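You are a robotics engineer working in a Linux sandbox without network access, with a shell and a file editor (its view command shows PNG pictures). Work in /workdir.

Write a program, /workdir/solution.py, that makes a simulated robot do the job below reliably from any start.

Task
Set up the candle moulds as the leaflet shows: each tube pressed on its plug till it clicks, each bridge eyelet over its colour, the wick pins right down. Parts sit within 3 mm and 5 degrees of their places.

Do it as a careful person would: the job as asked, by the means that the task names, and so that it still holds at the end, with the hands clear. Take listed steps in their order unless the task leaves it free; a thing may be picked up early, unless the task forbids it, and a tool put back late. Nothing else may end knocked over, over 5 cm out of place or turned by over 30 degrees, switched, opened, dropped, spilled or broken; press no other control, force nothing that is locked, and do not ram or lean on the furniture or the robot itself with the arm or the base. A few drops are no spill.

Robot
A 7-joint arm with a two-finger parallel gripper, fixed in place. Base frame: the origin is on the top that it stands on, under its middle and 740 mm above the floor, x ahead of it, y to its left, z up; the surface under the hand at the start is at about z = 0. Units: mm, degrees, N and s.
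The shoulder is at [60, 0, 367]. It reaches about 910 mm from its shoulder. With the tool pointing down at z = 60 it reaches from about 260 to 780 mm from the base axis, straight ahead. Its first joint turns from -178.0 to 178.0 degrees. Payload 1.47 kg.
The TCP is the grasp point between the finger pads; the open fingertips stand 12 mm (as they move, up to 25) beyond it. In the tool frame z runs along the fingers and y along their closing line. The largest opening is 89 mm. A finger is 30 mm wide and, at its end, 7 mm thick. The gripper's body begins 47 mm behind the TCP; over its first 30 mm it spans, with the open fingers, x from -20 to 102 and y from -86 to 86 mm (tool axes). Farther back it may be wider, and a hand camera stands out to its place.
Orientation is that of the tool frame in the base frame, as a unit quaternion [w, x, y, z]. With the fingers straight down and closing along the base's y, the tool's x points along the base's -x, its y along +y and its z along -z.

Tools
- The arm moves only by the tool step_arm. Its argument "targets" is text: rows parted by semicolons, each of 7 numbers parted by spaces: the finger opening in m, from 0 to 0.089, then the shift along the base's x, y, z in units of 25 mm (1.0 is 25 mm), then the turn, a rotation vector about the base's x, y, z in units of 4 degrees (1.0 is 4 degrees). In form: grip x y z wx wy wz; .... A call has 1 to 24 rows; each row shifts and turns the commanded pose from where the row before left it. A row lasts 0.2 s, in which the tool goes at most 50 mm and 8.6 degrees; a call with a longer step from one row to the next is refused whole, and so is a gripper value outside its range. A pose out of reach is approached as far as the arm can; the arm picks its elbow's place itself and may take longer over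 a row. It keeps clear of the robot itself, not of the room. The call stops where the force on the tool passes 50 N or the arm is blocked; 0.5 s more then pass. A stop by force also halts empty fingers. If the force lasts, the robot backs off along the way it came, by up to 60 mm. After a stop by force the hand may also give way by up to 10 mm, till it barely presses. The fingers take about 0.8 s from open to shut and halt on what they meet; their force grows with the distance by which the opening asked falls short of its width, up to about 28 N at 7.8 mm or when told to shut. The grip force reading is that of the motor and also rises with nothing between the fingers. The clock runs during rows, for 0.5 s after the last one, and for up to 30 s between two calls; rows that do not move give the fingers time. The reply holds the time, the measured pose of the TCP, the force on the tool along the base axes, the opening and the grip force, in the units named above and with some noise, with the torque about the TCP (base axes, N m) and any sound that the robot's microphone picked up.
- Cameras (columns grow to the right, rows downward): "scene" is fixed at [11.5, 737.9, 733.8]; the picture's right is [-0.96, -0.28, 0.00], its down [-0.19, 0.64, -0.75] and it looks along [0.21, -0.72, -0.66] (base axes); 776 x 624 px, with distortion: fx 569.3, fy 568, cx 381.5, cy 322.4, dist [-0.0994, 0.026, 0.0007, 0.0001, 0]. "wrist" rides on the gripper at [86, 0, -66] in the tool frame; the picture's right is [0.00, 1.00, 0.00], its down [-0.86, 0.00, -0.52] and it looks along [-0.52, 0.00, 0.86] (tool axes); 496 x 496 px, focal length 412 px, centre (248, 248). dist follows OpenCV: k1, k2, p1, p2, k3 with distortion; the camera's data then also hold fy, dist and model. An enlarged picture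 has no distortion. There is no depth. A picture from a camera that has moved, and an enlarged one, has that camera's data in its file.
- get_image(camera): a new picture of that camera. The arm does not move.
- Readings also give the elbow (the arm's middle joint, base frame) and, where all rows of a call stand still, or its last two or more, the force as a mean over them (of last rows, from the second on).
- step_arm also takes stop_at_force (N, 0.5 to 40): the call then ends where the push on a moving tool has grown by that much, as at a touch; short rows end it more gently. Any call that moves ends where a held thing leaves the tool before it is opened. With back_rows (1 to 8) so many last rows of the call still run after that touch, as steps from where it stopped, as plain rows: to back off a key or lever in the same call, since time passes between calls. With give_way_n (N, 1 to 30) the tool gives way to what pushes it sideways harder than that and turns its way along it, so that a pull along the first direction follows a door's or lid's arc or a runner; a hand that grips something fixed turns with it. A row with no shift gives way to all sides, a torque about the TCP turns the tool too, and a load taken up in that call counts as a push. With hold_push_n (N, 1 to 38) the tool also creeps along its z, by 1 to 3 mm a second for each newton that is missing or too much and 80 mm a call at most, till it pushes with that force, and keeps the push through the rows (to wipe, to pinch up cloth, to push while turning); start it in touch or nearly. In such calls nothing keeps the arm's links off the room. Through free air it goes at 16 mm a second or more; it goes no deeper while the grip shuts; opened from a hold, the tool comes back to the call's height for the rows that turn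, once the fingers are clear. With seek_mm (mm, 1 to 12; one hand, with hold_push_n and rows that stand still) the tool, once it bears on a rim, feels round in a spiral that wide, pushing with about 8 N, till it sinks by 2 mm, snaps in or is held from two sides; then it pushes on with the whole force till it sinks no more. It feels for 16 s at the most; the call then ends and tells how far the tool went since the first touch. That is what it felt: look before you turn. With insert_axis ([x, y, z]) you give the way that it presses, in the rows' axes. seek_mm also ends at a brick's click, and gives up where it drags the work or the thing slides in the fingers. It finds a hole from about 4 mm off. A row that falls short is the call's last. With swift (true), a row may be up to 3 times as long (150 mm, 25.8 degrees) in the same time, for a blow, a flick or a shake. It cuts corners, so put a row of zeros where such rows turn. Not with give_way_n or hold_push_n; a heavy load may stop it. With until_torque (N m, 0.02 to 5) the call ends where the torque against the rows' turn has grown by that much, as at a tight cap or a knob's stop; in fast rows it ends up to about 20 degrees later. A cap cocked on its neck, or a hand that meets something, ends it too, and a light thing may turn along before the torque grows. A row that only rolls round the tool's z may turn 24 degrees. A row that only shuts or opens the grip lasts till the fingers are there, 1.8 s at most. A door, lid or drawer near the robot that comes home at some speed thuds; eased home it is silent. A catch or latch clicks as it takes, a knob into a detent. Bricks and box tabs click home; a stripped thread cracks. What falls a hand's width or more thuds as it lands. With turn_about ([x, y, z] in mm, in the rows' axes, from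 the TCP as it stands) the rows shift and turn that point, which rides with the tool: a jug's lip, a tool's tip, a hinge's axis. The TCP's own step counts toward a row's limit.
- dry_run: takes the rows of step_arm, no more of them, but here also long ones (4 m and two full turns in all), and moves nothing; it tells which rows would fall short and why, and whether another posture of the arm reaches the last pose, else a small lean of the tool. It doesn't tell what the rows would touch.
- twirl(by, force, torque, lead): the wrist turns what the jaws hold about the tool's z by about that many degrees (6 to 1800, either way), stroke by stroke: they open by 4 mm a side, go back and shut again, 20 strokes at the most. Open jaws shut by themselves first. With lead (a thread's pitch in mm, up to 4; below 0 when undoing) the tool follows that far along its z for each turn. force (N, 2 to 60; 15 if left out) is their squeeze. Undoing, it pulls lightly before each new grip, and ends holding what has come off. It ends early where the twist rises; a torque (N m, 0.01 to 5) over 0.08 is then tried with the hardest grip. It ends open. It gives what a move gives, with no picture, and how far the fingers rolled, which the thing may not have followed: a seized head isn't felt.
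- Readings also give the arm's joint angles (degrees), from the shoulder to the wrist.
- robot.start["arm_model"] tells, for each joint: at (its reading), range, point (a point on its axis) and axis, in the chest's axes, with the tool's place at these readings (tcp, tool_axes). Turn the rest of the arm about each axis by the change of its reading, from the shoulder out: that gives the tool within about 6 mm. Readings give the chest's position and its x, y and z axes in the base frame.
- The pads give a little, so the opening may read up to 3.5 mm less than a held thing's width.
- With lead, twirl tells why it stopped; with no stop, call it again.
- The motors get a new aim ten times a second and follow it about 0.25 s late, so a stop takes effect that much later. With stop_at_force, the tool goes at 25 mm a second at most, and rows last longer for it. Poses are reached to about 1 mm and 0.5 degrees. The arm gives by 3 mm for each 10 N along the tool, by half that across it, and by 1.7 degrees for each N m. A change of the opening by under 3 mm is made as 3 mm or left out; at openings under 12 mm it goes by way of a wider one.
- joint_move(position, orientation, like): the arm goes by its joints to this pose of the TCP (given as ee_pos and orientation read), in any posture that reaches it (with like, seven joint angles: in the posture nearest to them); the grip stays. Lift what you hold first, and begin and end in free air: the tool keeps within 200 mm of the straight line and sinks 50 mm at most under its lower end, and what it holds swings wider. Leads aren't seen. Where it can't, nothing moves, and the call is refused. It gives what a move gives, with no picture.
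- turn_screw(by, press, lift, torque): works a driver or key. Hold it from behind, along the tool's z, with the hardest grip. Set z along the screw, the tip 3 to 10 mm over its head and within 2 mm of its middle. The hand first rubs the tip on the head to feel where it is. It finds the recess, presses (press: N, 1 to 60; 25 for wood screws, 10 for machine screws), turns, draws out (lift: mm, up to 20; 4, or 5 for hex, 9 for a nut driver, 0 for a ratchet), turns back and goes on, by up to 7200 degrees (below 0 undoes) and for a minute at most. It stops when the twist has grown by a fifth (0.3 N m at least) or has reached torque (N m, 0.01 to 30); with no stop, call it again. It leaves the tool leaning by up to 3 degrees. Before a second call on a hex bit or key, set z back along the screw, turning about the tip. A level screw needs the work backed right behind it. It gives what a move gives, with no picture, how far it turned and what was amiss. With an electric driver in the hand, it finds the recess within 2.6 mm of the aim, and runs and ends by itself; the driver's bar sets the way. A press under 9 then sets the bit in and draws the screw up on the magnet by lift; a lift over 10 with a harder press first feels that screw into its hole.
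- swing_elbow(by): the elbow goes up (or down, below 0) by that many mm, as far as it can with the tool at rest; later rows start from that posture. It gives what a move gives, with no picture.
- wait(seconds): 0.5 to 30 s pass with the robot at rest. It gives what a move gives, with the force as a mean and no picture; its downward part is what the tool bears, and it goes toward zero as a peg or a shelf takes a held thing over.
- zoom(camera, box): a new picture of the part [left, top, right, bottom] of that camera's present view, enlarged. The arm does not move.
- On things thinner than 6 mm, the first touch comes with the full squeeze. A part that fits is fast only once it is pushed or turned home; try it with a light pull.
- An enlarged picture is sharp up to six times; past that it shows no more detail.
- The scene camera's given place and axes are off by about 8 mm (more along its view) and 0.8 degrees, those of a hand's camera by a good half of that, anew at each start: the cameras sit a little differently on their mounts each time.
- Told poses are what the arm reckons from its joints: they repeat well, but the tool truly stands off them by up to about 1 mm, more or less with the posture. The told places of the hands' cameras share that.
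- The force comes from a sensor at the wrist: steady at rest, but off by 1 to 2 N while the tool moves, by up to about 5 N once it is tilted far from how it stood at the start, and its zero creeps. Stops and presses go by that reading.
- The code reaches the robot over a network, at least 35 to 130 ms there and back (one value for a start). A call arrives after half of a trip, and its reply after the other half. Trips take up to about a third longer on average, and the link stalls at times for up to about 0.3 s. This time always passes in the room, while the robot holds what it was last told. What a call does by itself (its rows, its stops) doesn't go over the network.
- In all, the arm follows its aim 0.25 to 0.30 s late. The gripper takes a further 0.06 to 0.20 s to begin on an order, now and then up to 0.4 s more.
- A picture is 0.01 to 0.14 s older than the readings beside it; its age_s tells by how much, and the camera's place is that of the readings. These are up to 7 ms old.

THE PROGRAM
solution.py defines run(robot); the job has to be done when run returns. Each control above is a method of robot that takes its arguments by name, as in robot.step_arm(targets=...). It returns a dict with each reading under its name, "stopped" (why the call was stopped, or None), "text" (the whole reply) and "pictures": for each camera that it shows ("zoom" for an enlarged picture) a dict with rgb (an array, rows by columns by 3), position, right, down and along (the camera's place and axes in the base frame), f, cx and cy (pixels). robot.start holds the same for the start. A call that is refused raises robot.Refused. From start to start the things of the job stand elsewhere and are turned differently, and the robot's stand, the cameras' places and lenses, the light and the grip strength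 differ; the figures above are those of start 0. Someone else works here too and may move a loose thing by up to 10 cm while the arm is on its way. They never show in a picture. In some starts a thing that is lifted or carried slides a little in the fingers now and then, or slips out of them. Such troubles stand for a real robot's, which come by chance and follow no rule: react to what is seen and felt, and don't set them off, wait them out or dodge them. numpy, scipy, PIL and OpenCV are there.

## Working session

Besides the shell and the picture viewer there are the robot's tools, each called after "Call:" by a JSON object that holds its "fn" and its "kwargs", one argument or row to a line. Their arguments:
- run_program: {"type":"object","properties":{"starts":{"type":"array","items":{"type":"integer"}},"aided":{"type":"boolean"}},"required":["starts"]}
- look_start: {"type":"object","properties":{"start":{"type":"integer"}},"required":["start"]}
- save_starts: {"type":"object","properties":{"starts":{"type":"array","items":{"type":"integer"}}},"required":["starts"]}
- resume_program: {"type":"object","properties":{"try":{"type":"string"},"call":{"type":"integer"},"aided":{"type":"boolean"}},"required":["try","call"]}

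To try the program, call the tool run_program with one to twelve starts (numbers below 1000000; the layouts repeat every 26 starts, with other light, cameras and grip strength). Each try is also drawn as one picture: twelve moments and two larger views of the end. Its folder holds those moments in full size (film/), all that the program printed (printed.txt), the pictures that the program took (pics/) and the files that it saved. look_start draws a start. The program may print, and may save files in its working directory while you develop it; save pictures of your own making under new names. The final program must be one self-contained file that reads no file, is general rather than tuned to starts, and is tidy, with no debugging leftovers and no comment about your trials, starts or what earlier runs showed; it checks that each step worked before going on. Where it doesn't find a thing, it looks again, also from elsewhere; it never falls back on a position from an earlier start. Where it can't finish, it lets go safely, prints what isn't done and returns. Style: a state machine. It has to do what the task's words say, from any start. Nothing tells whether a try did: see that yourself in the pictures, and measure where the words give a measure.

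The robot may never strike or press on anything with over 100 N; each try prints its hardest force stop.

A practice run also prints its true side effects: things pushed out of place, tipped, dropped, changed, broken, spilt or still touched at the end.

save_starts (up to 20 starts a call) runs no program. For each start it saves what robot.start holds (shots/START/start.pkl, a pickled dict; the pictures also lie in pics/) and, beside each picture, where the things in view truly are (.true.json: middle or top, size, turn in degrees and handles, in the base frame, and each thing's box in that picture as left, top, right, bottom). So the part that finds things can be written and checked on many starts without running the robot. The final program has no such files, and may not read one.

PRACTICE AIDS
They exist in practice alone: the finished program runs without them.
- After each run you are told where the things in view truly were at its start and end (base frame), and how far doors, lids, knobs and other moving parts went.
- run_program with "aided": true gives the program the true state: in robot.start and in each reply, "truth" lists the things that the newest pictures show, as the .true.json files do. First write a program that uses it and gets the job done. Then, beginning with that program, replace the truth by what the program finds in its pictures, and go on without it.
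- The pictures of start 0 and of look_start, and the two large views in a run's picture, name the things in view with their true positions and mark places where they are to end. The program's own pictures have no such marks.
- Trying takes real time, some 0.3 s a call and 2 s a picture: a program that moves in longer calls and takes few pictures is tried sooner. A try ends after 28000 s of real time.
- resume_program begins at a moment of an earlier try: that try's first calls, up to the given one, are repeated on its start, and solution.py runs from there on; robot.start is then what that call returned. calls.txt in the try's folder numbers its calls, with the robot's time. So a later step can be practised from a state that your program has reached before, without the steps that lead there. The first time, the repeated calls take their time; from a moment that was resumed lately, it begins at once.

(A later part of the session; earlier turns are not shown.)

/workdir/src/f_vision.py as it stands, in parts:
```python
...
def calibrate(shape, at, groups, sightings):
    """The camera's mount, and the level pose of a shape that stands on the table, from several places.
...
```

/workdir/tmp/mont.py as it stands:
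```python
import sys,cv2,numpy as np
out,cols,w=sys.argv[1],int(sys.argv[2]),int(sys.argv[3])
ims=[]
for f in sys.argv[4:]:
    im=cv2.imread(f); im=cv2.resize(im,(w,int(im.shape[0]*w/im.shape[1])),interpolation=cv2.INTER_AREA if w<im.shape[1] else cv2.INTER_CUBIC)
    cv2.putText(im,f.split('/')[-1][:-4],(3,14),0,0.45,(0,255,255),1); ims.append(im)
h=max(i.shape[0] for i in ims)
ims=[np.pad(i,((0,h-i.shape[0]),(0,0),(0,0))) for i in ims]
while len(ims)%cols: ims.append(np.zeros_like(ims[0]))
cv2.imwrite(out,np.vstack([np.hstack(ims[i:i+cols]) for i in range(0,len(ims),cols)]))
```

```bash
cd /workdir; cat > tmp/pp.py <<'E'
import sys,re
for l in open(sys.argv[1]):
    l=l.rstrip()
    l=re.sub(r"\['mean force'.*|\[\"joints.*|wrist_force: \[[^\]]*\] \| (?=mean)|time_s: |moment: \[[^\]]*\] \| |STOP None",'',l)
    l=re.sub(r"^(go|jm) \[[^\]]*\] (\[[^\]]*\]) \[[^\]]*\]",r"\1 \2",l)
    print(l[:230])
E
python3 tmp/pp.py runs/007_start4/printed.txt | head -88; python3 tmp/mont.py tmp/a.png 5 390 $(ls runs/007_start4/pics/*.png | tail -n +3)
```

```text
jm [380.3, -0.1, 380.5] [-1.0, -31.4, 0.9, 137.0, 0.4, 74.1, -0.3] dq 150.0 dt 3.7
jm [654.0, 121.4, 159.5] [13.4, 37.2, -2.2, 93.1, 1.7, 49.7, -118.3] dq 118.0 dt 3.2
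go [653.4, 121.3, 56.9] [-0.1, 0.3, 0.5] 66.7 0.0 8.5
go [653.5, 121.1, 37.5] [-0.2, 0.1, 0.2] 66.7 0.1 9.7
   fine [ 0.3   0.1  -0.27] -> [ 0.3   0.1  -0.27]
   fine [ 0.3   0.1  -0.27] -> [-0.6   0.1   0.83]
   fine [-0.6   0.1   0.83] -> [ 0.3   0.1  -0.37]
go [653.5, 121.1, 37.6] [-0.3, 0.1, 0.7] 49.9 28.1 14.2
go [653.8, 122.1, 187.8] [0.0, 0.1, -0.5] 49.9 27.9 16.0
go [520.5, 45.6, 187.3] [0.1, 0.0, -0.1] 49.9 28.2 17.9
go [520.7, 45.8, 67.5] [0.0, -0.4, -0.2] 49.9 27.6 19.5
   fine [ 0.06 -0.14 -0.27] -> [ 0.16 -0.04 -0.07]
   RAW {'stop_at_force': 5} 22.9 | ee_pos: [521.1, 45.5, 49.3] | wrist_force: [-0.3, -0.1, 0.7] | opening: 49.9 | grasp_force: 27.5 | stopped in row 10: the force on the tool changed by as much as was asked; the commanded pose now
go [520.2, 45.7, 49.1] [0.0, 0.0, 0.4] 63.2 0.0 24.5
go [519.5, 45.6, 189.7] [0.0, -0.1, 0.3] 63.2 0.0 26.3
jm [600.7, 197.9, 159.9] [17.8, 32.0, 2.6, 101.8, -1.8, 46.5, -108.0] dq 27.0 dt 1.5
go [600.6, 197.2, 58.4] [0.0, 0.3, 0.4] 59.1 0.0 29.4
go [601.4, 197.0, 40.1] [-0.2, -0.7, 2.9] 61.2 0.1 30.6
   fine [-0.9   0.4  -1.78] -> [-0.4   0.    0.02]
   fine [-0.4   0.    0.02] -> [-0.4  -0.2   0.12]
   fine [-0.4  -0.2   0.12] -> [-0.1   0.2   0.22]
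  !! 35.2 | ee_pos: [598.9, 197.6, 38.6] | orientation: [0.0, 0.432, 0.902, -0.002] | mean force: [-0.66, -0.88, 5.5] | opening: 33.1 | grasp_force: 0.1 | joint angles: [17.8, 46.3, 2.5, 100.9, -3.6, 32.9, -106.2] | elbow: [296.1,
go [598.9, 197.6, 38.6] [-0.7, -1.0, 3.1] 33.1 0.1 35.2
go [600.2, 197.1, 187.7] [-0.1, 0.0, 0.3] 30.8 0.0 37.0
go [475.6, 101.8, 187.2] [-0.1, -0.1, 0.4] 30.8 0.1 38.9
go [475.4, 101.5, 67.1] [-0.1, -0.1, 0.4] 30.8 0.0 40.5
   fine [0.24 0.28 1.22] -> [-0.76  0.08  0.02]
   fine [-0.76  0.08  0.02] -> [ 0.14 -1.02 -0.08]
   fine [ 0.14 -1.02 -0.08] -> [0.24 0.18 0.12]
   RAW {'stop_at_force': 5} 45.6 | ee_pos: [476.2, 102.2, 49.8] | wrist_force: [-0.4, -0.2, 1.2] | opening: 30.8 | grasp_force: 0.0 | stopped in row 10: the force on the tool changed by as much as was asked; the commanded pose now
go [475.0, 100.9, 49.7] [-0.1, -0.2, 0.4] 54.7 0.1 47.4
go [474.9, 100.9, 189.9] [0.1, -0.2, 0.1] 54.7 0.0 49.2
jm [549.2, 251.8, 159.6] [28.0, 27.7, -0.9, 108.8, 0.9, 43.5, 77.5] dq 193.0 dt 4.5
go [549.0, 251.9, 59.5] [0.0, 0.0, 0.4] 50.8 0.0 55.4
go [549.3, 251.9, 39.3] [-0.1, -0.1, 0.4] 50.8 0.0 56.6
   fine [-0.2  0.  -0.2] -> [-0.3 -0.1 -0.4]
   fine [-0.3 -0.1 -0.4] -> [ 0.8 -0.1  0.8]
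   fine [ 0.8 -0.1  0.8] -> [ 0.   0.4 -0.4]
go [549.1, 251.6, 39.6] [0.0, -0.1, 0.4] 34.7 27.9 61.0
go [549.4, 251.8, 189.4] [0.1, -0.2, 0.2] 34.7 28.5 62.8
go [435.7, 151.4, 189.1] [0.3, -0.1, 0.3] 34.7 27.5 64.7
go [435.4, 151.3, 69.4] [0.3, -0.2, 0.0] 34.7 27.5 66.3
   fine [ 0.14  0.35 -0.3 ] -> [ 0.04  0.35 -0.4 ]
   fine [ 0.04  0.35 -0.4 ] -> [-0.06 -0.75  0.6 ]
   fine [-0.06 -0.75  0.6 ] -> [ 0.04  0.45 -0.4 ]
   RAW {'stop_at_force': 5} 71.3 | ee_pos: [436.5, 151.4, 51.3] | wrist_force: [-0.1, -0.4, 0.8] | opening: 34.7 | grasp_force: 27.9 | stopped in row 10: the force on the tool changed by as much as was asked; the commanded pose no
go [435.5, 151.4, 51.1] [0.0, -0.1, 0.4] 46.7 0.0 73.1
go [435.1, 151.7, 190.4] [0.0, -0.2, 0.4] 46.7 0.1 74.9
jm [717.6, 203.5, 200.3] [16.9, 53.1, 0.5, 58.4, -0.4, 68.6, -21.3] dq 95.0 dt 2.8
go [718.0, 204.1, 75.9] [0.2, -0.2, 0.2] 66.0 0.0 79.3
   fine [-0.3  -0.2   0.28] -> [-0.3  -0.1   0.18]
   fine [-0.3  -0.1   0.18] -> [-0.3  -0.1   0.18]
   fine [-0.3  -0.1   0.18] -> [ 1.   -0.1  -0.92]
go [716.8, 203.9, 77.2] [0.3, -0.3, 0.8] 48.1 27.6 83.7
go [716.7, 203.9, 216.8] [-0.1, -0.1, -0.2] 48.1 27.8 85.5
go [519.3, 44.5, 216.5] [0.2, -0.1, -0.4] 48.1 27.9 87.8
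go [520.1, 44.8, 121.6] [0.0, -0.1, -0.5] 48.1 28.0 89.4
   fine [ 0.66  0.86 -0.42] -> [ 0.46 -0.24 -0.52]
   fine [ 0.46 -0.24 -0.52] -> [-0.34 -0.14  0.48]
   fine [-0.34 -0.14  0.48] -> [-0.24 -0.04  0.28]
   RAW {'stop_at_force': 5} 94.4 | ee_pos: [521.7, 45.5, 104.2] | wrist_force: [-0.4, -0.3, 0.9] | opening: 48.1 | grasp_force: 28.1 | stopped in row 9: the force on the tool changed by as much as was asked; the commanded pose now
   RAW {} 95.6 | ee_pos: [520.8, 45.7, 104.1] | mean force: [0.47, -0.16, 2.46] | opening: 48.1 | grasp_force: 28.0  
   RAW {} 96.8 | ee_pos: [521.3, 45.8, 104.0] | mean force: [-1.25, -0.33, 6.86] | opening: 48.1 | grasp_force: 27.7  
   RAW {} 98.0 | ee_pos: [521.3, 45.6, 104.1] | mean force: [-1.2, -0.56, 8.65] | opening: 48.1 | grasp_force: 27.7  
   RAW {} 99.3 | ee_pos: [521.8, 45.6, 103.9] | mean force: [-2.63, -0.7, 12.56] | opening: 48.1 | grasp_force: 27.9  
   RAW {} 100.5 | ee_pos: [522.9, 46.0, 103.5] | mean force: [-2.77, -0.55, 13.67] | opening: 47.6 | grasp_force: 28.0  
   RAW {} 101.7 | ee_pos: [522.1, 45.5, 102.4] | mean force: [-4.7, -1.44, 15.6] | opening: 47.6 | grasp_force: 27.9 | heard: snap  
   RAW {} 102.9 | ee_pos: [522.3, 45.4, 102.1] | mean force: [-5.45, -1.09, 17.42] | opening: 47.6 | grasp_force: 27.7  
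   RAW {} 104.1 | ee_pos: [522.4, 45.7, 100.4] | mean force: [-5.4, -1.03, 17.48] | opening: 47.6 | grasp_force: 27.5  
   RAW {} 105.4 | ee_pos: [522.0, 45.7, 100.3] | mean force: [0.4, -0.67, 6.26] | opening: 47.6 | grasp_force: 28.0  
go [520.1, 47.0, 99.6] [-1.9, 2.2, 0.5] 65.1 0.0 107.6
  !! 109.2 | ee_pos: [519.6, 45.3, 197.0] | orientation: [-0.001, 0.942, 0.335, 0.0] | mean force: [-0.22, -0.26, 0.73] | opening: 66.0 | grasp_force: 0.0 | joint angles: [8.3, 9.5, -2.7, 128.7, 0.8, 41.9, -34.1] | elbow: [158.8, 
go [519.6, 45.3, 197.0] [0.2, -0.3, 0.4] 66.0 0.0 109.2
[-0.00987275 -0.70703786 -0.70710678]
refused [650.50829322 333.34748268 153.05382387] [nan nan nan nan nan nan nan] NaN is not a number from -1000 to 1000
go [649.8, 319.5, 78.5] [0.2, 0.0, 0.1] 60.0 0.0 112.0
go [649.5, 276.6, 36.3] [0.0, -0.2, 0.1] 59.6 0.1 113.4
   fine [0.22 0.18 0.19] -> [ 0.02 -0.12 -0.31]
   fine [ 0.02 -0.12 -0.31] -> [ 0.12 -0.12 -0.21]
   fine [ 0.12 -0.12 -0.21] -> [0.22 0.18 0.79]
go [649.7, 276.8, 36.0] [0.0, 0.4, 0.5] 20.0 0.3 118.0
go [649.9, 277.1, 186.3] [0.2, 0.0, 0.0] 19.6 0.1 119.8
jm [481.9, 107.2, 217.4] [20.2, 36.4, 1.5, 87.6, -12.8, 99.5, -13.9] dq 40.0 dt 1.7
go [482.3, 107.1, 107.3] [-0.2, -0.9, 0.8] 19.6 0.0 123.1
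   RAW {'stop_at_force': 5} 125.8 | ee_pos: [481.9, 107.3, 82.1] | wrist_force: [-0.2, -1.0, 0.5] | opening: 19.6 | grasp_force: 0.1  
   RAW {} 127.0 | ee_pos: [482.1, 107.5, 81.2] | mean force: [-0.11, -1.08, 0.48] | opening: 19.6 | grasp_force: 0.1  
   RAW {} 128.2 | ee_pos: [482.0, 107.6, 79.2] | mean force: [-0.22, -0.72, 0.71] | opening: 19.6 | grasp_force: 0.1  
   RAW {} 129.4 | ee_pos: [482.2, 107.5, 77.8] | mean force: [-0.23, -0.88, 0.59] | opening: 19.6 | grasp_force: 0.0  
```

View /workdir/tmp/a.png

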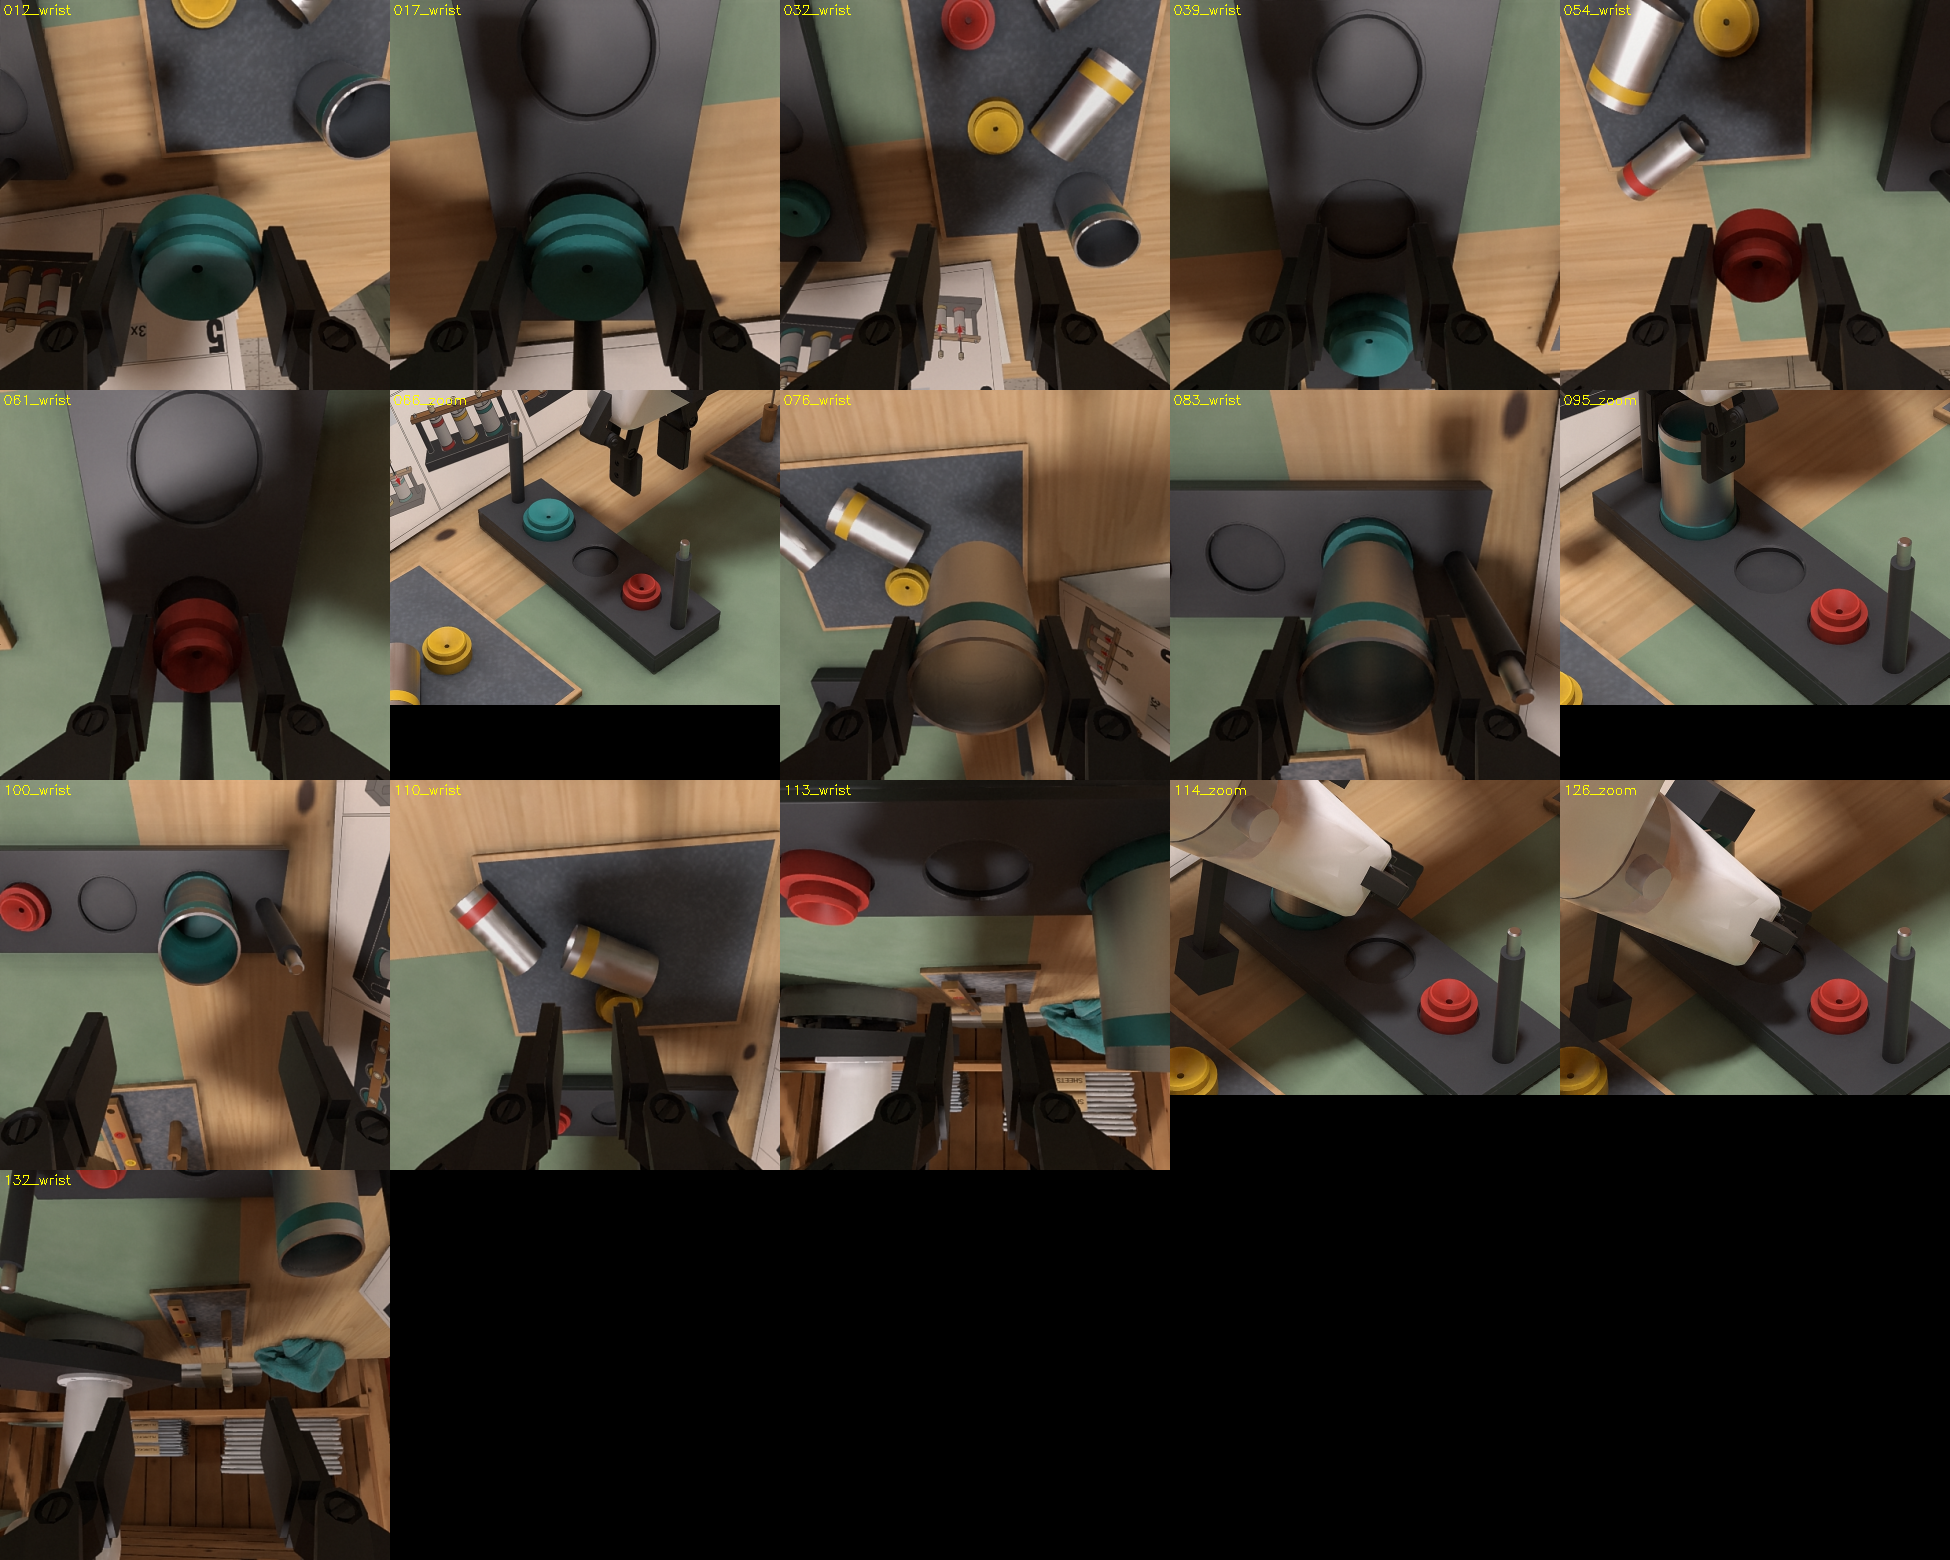

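```bash
cd /workdir; grep -h "stopped in" runs/007_start4/printed.txt | sed -n '1p;4p' | cut -c100-700; grep -c heard runs/007_start4/printed.txt; grep -h '!!' runs/007_start4/printed.txt | cut -c300-700;  python3 - <<'E'
import pickle
for tag,r,l in pickle.load(open('/workdir/runs/007_start4/log.pkl','rb')):
    if 'heard' in r['text']: print({k:v for k,v in r.items() if k not in('truth','text','pictures')})
E
```

```text
0.7] | moment: [0.0, -0.01, 0.0] | opening: 49.9 | grasp_force: 27.5 | stopped in row 10: the force on the tool changed by as much as was asked; the commanded pose now lies on the row's line, as far along as the tool got STOP stopped in row 10: the force on the tool changed by as much as was asked; the commanded pose now lies on the row's line, as far along as the tool got ["joints allow a turn about the tool's z of", 'stopped in row 10']
 0.8] | moment: [0.04, 0.02, 0.0] | opening: 34.7 | grasp_force: 27.9 | stopped in row 10: the force on the tool changed by as much as was asked; the commanded pose now lies on the row's line, as far along as the tool got STOP stopped in row 10: the force on the tool changed by as much as was asked; the commanded pose now lies on the row's line, as far along as the tool got ["joints allow a turn about the tool's z of", 'stopped in row 10']
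1
 78.2, 531.0] | joints allow a turn about the tool's z of: [320.0, -100.0] | chest position: [-0.0, -0.0, 367.0] | chest axes: [[1.0, 0.0, 0.0001], [0.0, 1.0, 0.0], [-0.0001, 0.0, 1.0]] | stopped in row 3: the held thing left the tool; the commanded pose is now the measured one
2.1, 647.0] | joints allow a turn about the tool's z of: [210.0, -140.0] | chest position: [-0.0, -0.0, 367.0] | chest axes: [[1.0, 0.0, 0.0], [0.0, 1.0, 0.0], [0.0, 0.0, 1.0]]
{'stopped': None, 'time_s': 101.7, 'ee_pos': [522.1, 45.5, 102.4], 'orientation': [0.001, 0.942, 0.335, 0.001], 'wrist_force': [-4.8, -1.3, 15.7], 'mean force': [-4.7, -1.44, 15.6], 'moment': [0.01, 0.15, 0.01], 'opening': 47.6, 'grasp_force': 27.9, 'joint angles': [8.3, 22.7, -2.5, 129.9, 2.0, 27.3, -34.9], 'elbow': [220.0, 20.9, 616.9], "joints allow a turn about the tool's z of": [250.0, -180.0], 'chest position': [-0.1, -0.0, 367.0], 'chest axes': [[1.0, 0.0, 0.0003], [0.0, 1.0, 0.0], [-0.0003, 0.0, 1.0]], 'heard': 'snap'}
```

```bash
cd /workdir && ls . src dev tmp runs && cat src/a_head.py src/b_kin.py src/c_body.py
```

```text
.:
dev
pics
runs
shots
solution.py
src
start0
tmp

dev:
ba.py
dv.py
xlib.py

runs:
002_start1
004_start4
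005_start4
006_start4
007_start4

src:
a_head.py
b_kin.py
c_body.py
d_solids.py
e_shapes.py
f_vision.py

tmp:
M4.npy
a.png
b.png
g1.py
g2.py
g3.py
g4.py
kin0.py
mont.py
ortho.py
ov.py
ov2.py
pp.py
sph.py
t0.png
t12.png
t18.png
t24.png
t6.png
tile.py
"""Sets up the candle moulds: plugs, tubes, bridge and wick pins, in the leaflet's order.

Units are mm, degrees and N, in the robot's base frame unless a name says otherwise.
"""
import copy
import itertools

import cv2
import numpy as np
from scipy import ndimage
from scipy.spatial.transform import Rotation

# ---------------------------------------------------------------- geometry

EX, EY, EZ = np.eye(3)


class Trouble(Exception):
    """A step did not work."""


def norm(v):
    return np.linalg.norm(v, axis=-1)


def unit(v):
    v = np.asarray(v, float)
    return v / np.maximum(norm(v)[..., None], 1e-12)


def dot(a, b):
    return (a * b).sum(-1)


def wrap(angle):
    return (angle + 180.0) % 360.0 - 180.0


def angle_between(a, b):
    return np.degrees(np.arccos(np.clip(dot(unit(a), unit(b)), -1, 1)))


def bearing(v):
    return np.degrees(np.arctan2(v[..., 1], v[..., 0]))


def heading(angle):
    a = np.radians(angle)
    return np.stack([np.cos(a), np.sin(a), np.zeros_like(a)], -1)


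def pose(position=(0, 0, 0), axes=None):
    """A 4x4 pose, or an array of them."""
    position = np.asarray(position, float)
    axes = np.eye(3) if axes is None else np.asarray(axes, float)
    out = np.zeros(np.broadcast_shapes(position.shape[:-1], axes.shape[:-2]) + (4, 4))
    out[..., :3, :3], out[..., :3, 3], out[..., 3, 3] = axes, position, 1
    return out


def spin(vector):
    """The pose that turns about the origin by a rotation vector."""
    vector = np.asarray(vector, float)
    axes = Rotation.from_rotvec(vector.reshape(-1, 3), degrees=True).as_matrix()
    return pose(axes=axes.reshape(vector.shape[:-1] + (3, 3)))


def turn(axis, angle):
    return spin(np.asarray(angle, float)[..., None] * axis)


def inverse(t):
    axes = np.swapaxes(t[..., :3, :3], -1, -2)
    return pose(-(axes @ t[..., :3, 3:])[..., 0], axes)


def apply(t, points):
    return np.asarray(points, float) @ np.swapaxes(t[..., :3, :3], -1, -2) + (
        t[..., None, :3, 3] if t.ndim > 2 else t[:3, 3])


def origin(t):
    return t[..., :3, 3]


def z_axis(t):
    return t[..., :3, 2]


def shifted(t, by):
    return pose(by) @ t


def rotation_between(a, b):
    """The rotation vector that turns the axes of pose a into those of pose b."""
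    return Rotation.from_matrix(b[:3, :3] @ a[:3, :3].T).as_rotvec(degrees=True)


def moved(t, shift, rotation):
    """Pose t, turned about its own origin and shifted."""
    return pose(origin(t) + shift, spin(rotation)[..., :3, :3] @ t[:3, :3])


def blend(a, b, shares):
    shares = np.asarray(shares, float)[..., None]
    return moved(a, shares * (origin(b) - origin(a)), shares * rotation_between(a, b))


def along(position, axis):
    """A pose with this z axis, and its x axis level."""
    z = unit(axis)
    x = np.cross(EZ, z)
    x = unit(x) if norm(x) > 1e-6 else EX
    return pose(position, np.stack([x, np.cross(z, x), z], -1))


def flat(x, y, z, yaw):
    return pose(np.stack(np.broadcast_arrays(x, y, z), -1)) @ turn(EZ, yaw)


def grid(*values):
    return [v.ravel().astype(float) for v in np.meshgrid(*values, indexing="ij")]


# ---------------------------------------------------------------- the arm's kinematics

SHOULDER = np.array([60.0, 0.0, 367.0])
JOINT_POINTS = SHOULDER + np.array([[0, 0, 0], [0, 0, 0], [0, 0, 293], [52.5, 0, 293], [-25, 0, 635.5],
                                    [-25, 0, 635.5], [-101, 0, 732.5]])
JOINT_AXES = np.array([EZ, EY, EZ, EY, EZ, EY, EZ])
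TOOL_AT_ZERO = pose(SHOULDER + [-101, 0, 882.3], np.diag([-1.0, -1.0, 1.0]))
JOINT_LOW = np.array([-175, -116, -175, -3, -175, -95, -175.0])
JOINT_HIGH = np.array([175, 118, 175, 181, 175, 178, 175.0])


def link_poses(joints):
    """How each of the seven links has moved from the zero posture."""
    joints = np.asarray(joints, float)
    t, out = np.eye(4), []
    for i, (point, axis) in enumerate(zip(JOINT_POINTS, JOINT_AXES)):
        t = t @ pose(point) @ turn(axis, joints[..., i]) @ pose(-point)
        out.append(t)
    return out


def tool_pose(joints):
    return link_poses(joints)[6] @ TOOL_AT_ZERO


def postures(tool, last):
    """The elbow-up joint angles for tool poses, given the last joint's angle; NaN where out of reach."""
    last = np.asarray(last, float)
    c, s = np.cos(np.radians(last))[..., None], np.sin(np.radians(last))[..., None]
    z6 = z_axis(tool) + 0 * c
    x6 = -c * tool[..., :3, 0] + s * tool[..., :3, 1]
    y6 = np.cross(z6, x6)
    span = origin(tool) - 246.8 * z6 + 76 * x6 - SHOULDER
    length = norm(span)
    upper, lower = np.array([52.5, 293.0]), np.array([-77.5, 342.5])
    with np.errstate(invalid="ignore", divide="ignore"):
        bend = np.arccos((length ** 2 - upper @ upper - lower @ lower) / (2 * norm(upper) * norm(lower)))
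        q4 = bend + np.arctan2(*upper) - np.arctan2(*lower)
        span_x = upper[0] * np.cos(q4) - upper[1] * np.sin(q4) + lower[0]
        span_z = upper[0] * np.sin(q4) + upper[1] * np.cos(q4) + lower[1]
        a, b = dot(span, x6), dot(span, z6)
        swing = np.arccos(span_z / np.hypot(a, b))
        both = []
        for phase in (np.arctan2(a, b) + swing, np.arctan2(a, b) - swing):
            z4 = np.sin(phase)[..., None] * x6 + np.cos(phase)[..., None] * z6
            x4 = (span - span_z[..., None] * z4) / span_x[..., None]
            y4 = np.cross(z4, x4)
            z3 = np.cos(q4)[..., None] * z4 - np.sin(q4)[..., None] * x4
            side = np.cross(EZ, z3)
            side = unit(side * np.where(dot(side, y4) < 0, -1, 1)[..., None])
            ahead = np.cross(side, EZ)
            q1 = np.arctan2(ahead[..., 1], ahead[..., 0])
            q2 = np.arctan2(dot(z3, ahead), z3[..., 2])
            q3 = np.arctan2(dot(np.cross(side, y4), z3), dot(side, y4))
            q5 = np.arctan2(-dot(y6, x4), dot(y6, y4))
            joints = np.degrees(np.stack([q1, q2, q3, q4, q5, -phase, np.radians(last) + 0 * q1], -1))
            joints[..., 5] = wrap(joints[..., 5])
            both.append((joints, y4[..., 0] * -span[..., 1] + y4[..., 1] * span[..., 0]))
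    return np.where((both[0][1] > both[1][1])[..., None], both[0][0], both[1][0])


def joint_margin(joints):
    return np.nan_to_num(np.minimum(joints - JOINT_LOW, JOINT_HIGH - joints).min(-1), nan=-99)


# ---------------------------------------------------------------- the robot's shape, as balls

# Link number, middle (from the shoulder, in the zero posture) and radius.
ARM_BALLS = np.array([
    [3, 30, 0, 250, 50], [3, 52, -10, 293, 52], [4, 52, -75, 293, 52], [4, 15, -65, 345, 48],
    [4, -25, -45, 400, 48], [4, -25, -10, 445, 48], [5, -25, -10, 490, 44], [5, -25, -40, 535, 40],
    [5, -25, -58, 585, 38], [5, -25, -58, 635, 44], [6, -25, -5, 635, 48], [6, -30, 25, 640, 44],
    [6, -63, 0, 645, 50], [6, -101, 0, 625, 46], [6, -101, 0, 660, 44], [6, -101, 0, 700, 43]], float)


def finger_reach(opening):
    """How far the fingertips stand beyond the TCP: the linkage swings them forward as it shuts."""
    return 12.3 + np.sqrt(55 ** 2 - (opening / 2 - 9) ** 2) - 42.04


def finger_balls(opening):
    face, tip = opening / 2, finger_reach(opening)
    swing = np.array([face - 9, tip + 29.74]) / 55
    elbow = np.array([35, -90.7]) + 45 * swing + 22 * np.array([swing[1], -swing[0]])
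    balls = [(x, face + 3.5, tip - back, 3.5) for x in (-12.5, -6, 0, 6, 12.5) for back in (3.2, 9)]
    balls += [(x, face + 6, tip - back, 6) for x in (-10.5, 0, 10.5) for back in (16, 25, 34)]
    balls += [(x, face + 12, tip - 45, 9) for x in (-9, 9)]
    balls += [(0, face + 20, tip - 52, 12), (0, face + 26, tip - 62, 12), (0, *elbow, 12)]
    balls = np.array(balls)
    return np.vstack([balls, balls * [1, -1, 1, 1]])


HOUSING_BALLS = np.array(
    [(x, y, -58, 12) for x in (-9, 9) for y in (-38, -19, 0, 19, 38)]
    + [(0, y, z, r) for y in (-26, 0, 26) for z, r in ((-80, 27), (-105, 31))]
    + [(0, y, -132, 38) for y in (-12, 12)] + [(0, 0, -160, 40), (0, 48, -163, 14), (0, -48, -163, 14)]
    + [(-42, y, z, 15) for y in (-9, 9) for z in (-90, -115)]
    + [(92, 0, -78, 26), (68, 0, -100, 13), (48, 0, -114, 13)], float)


def hand_balls(opening):
    return np.vstack([finger_balls(opening), HOUSING_BALLS])


def arm_balls(joints):
    """The middles of the arm's balls, from the elbow to the flange."""
    links = link_poses(joints)
    return np.stack([links[int(b[0]) - 1][..., :3, :] @ np.append(SHOULDER + b[1:4], 1) for b in ARM_BALLS], -2)
```

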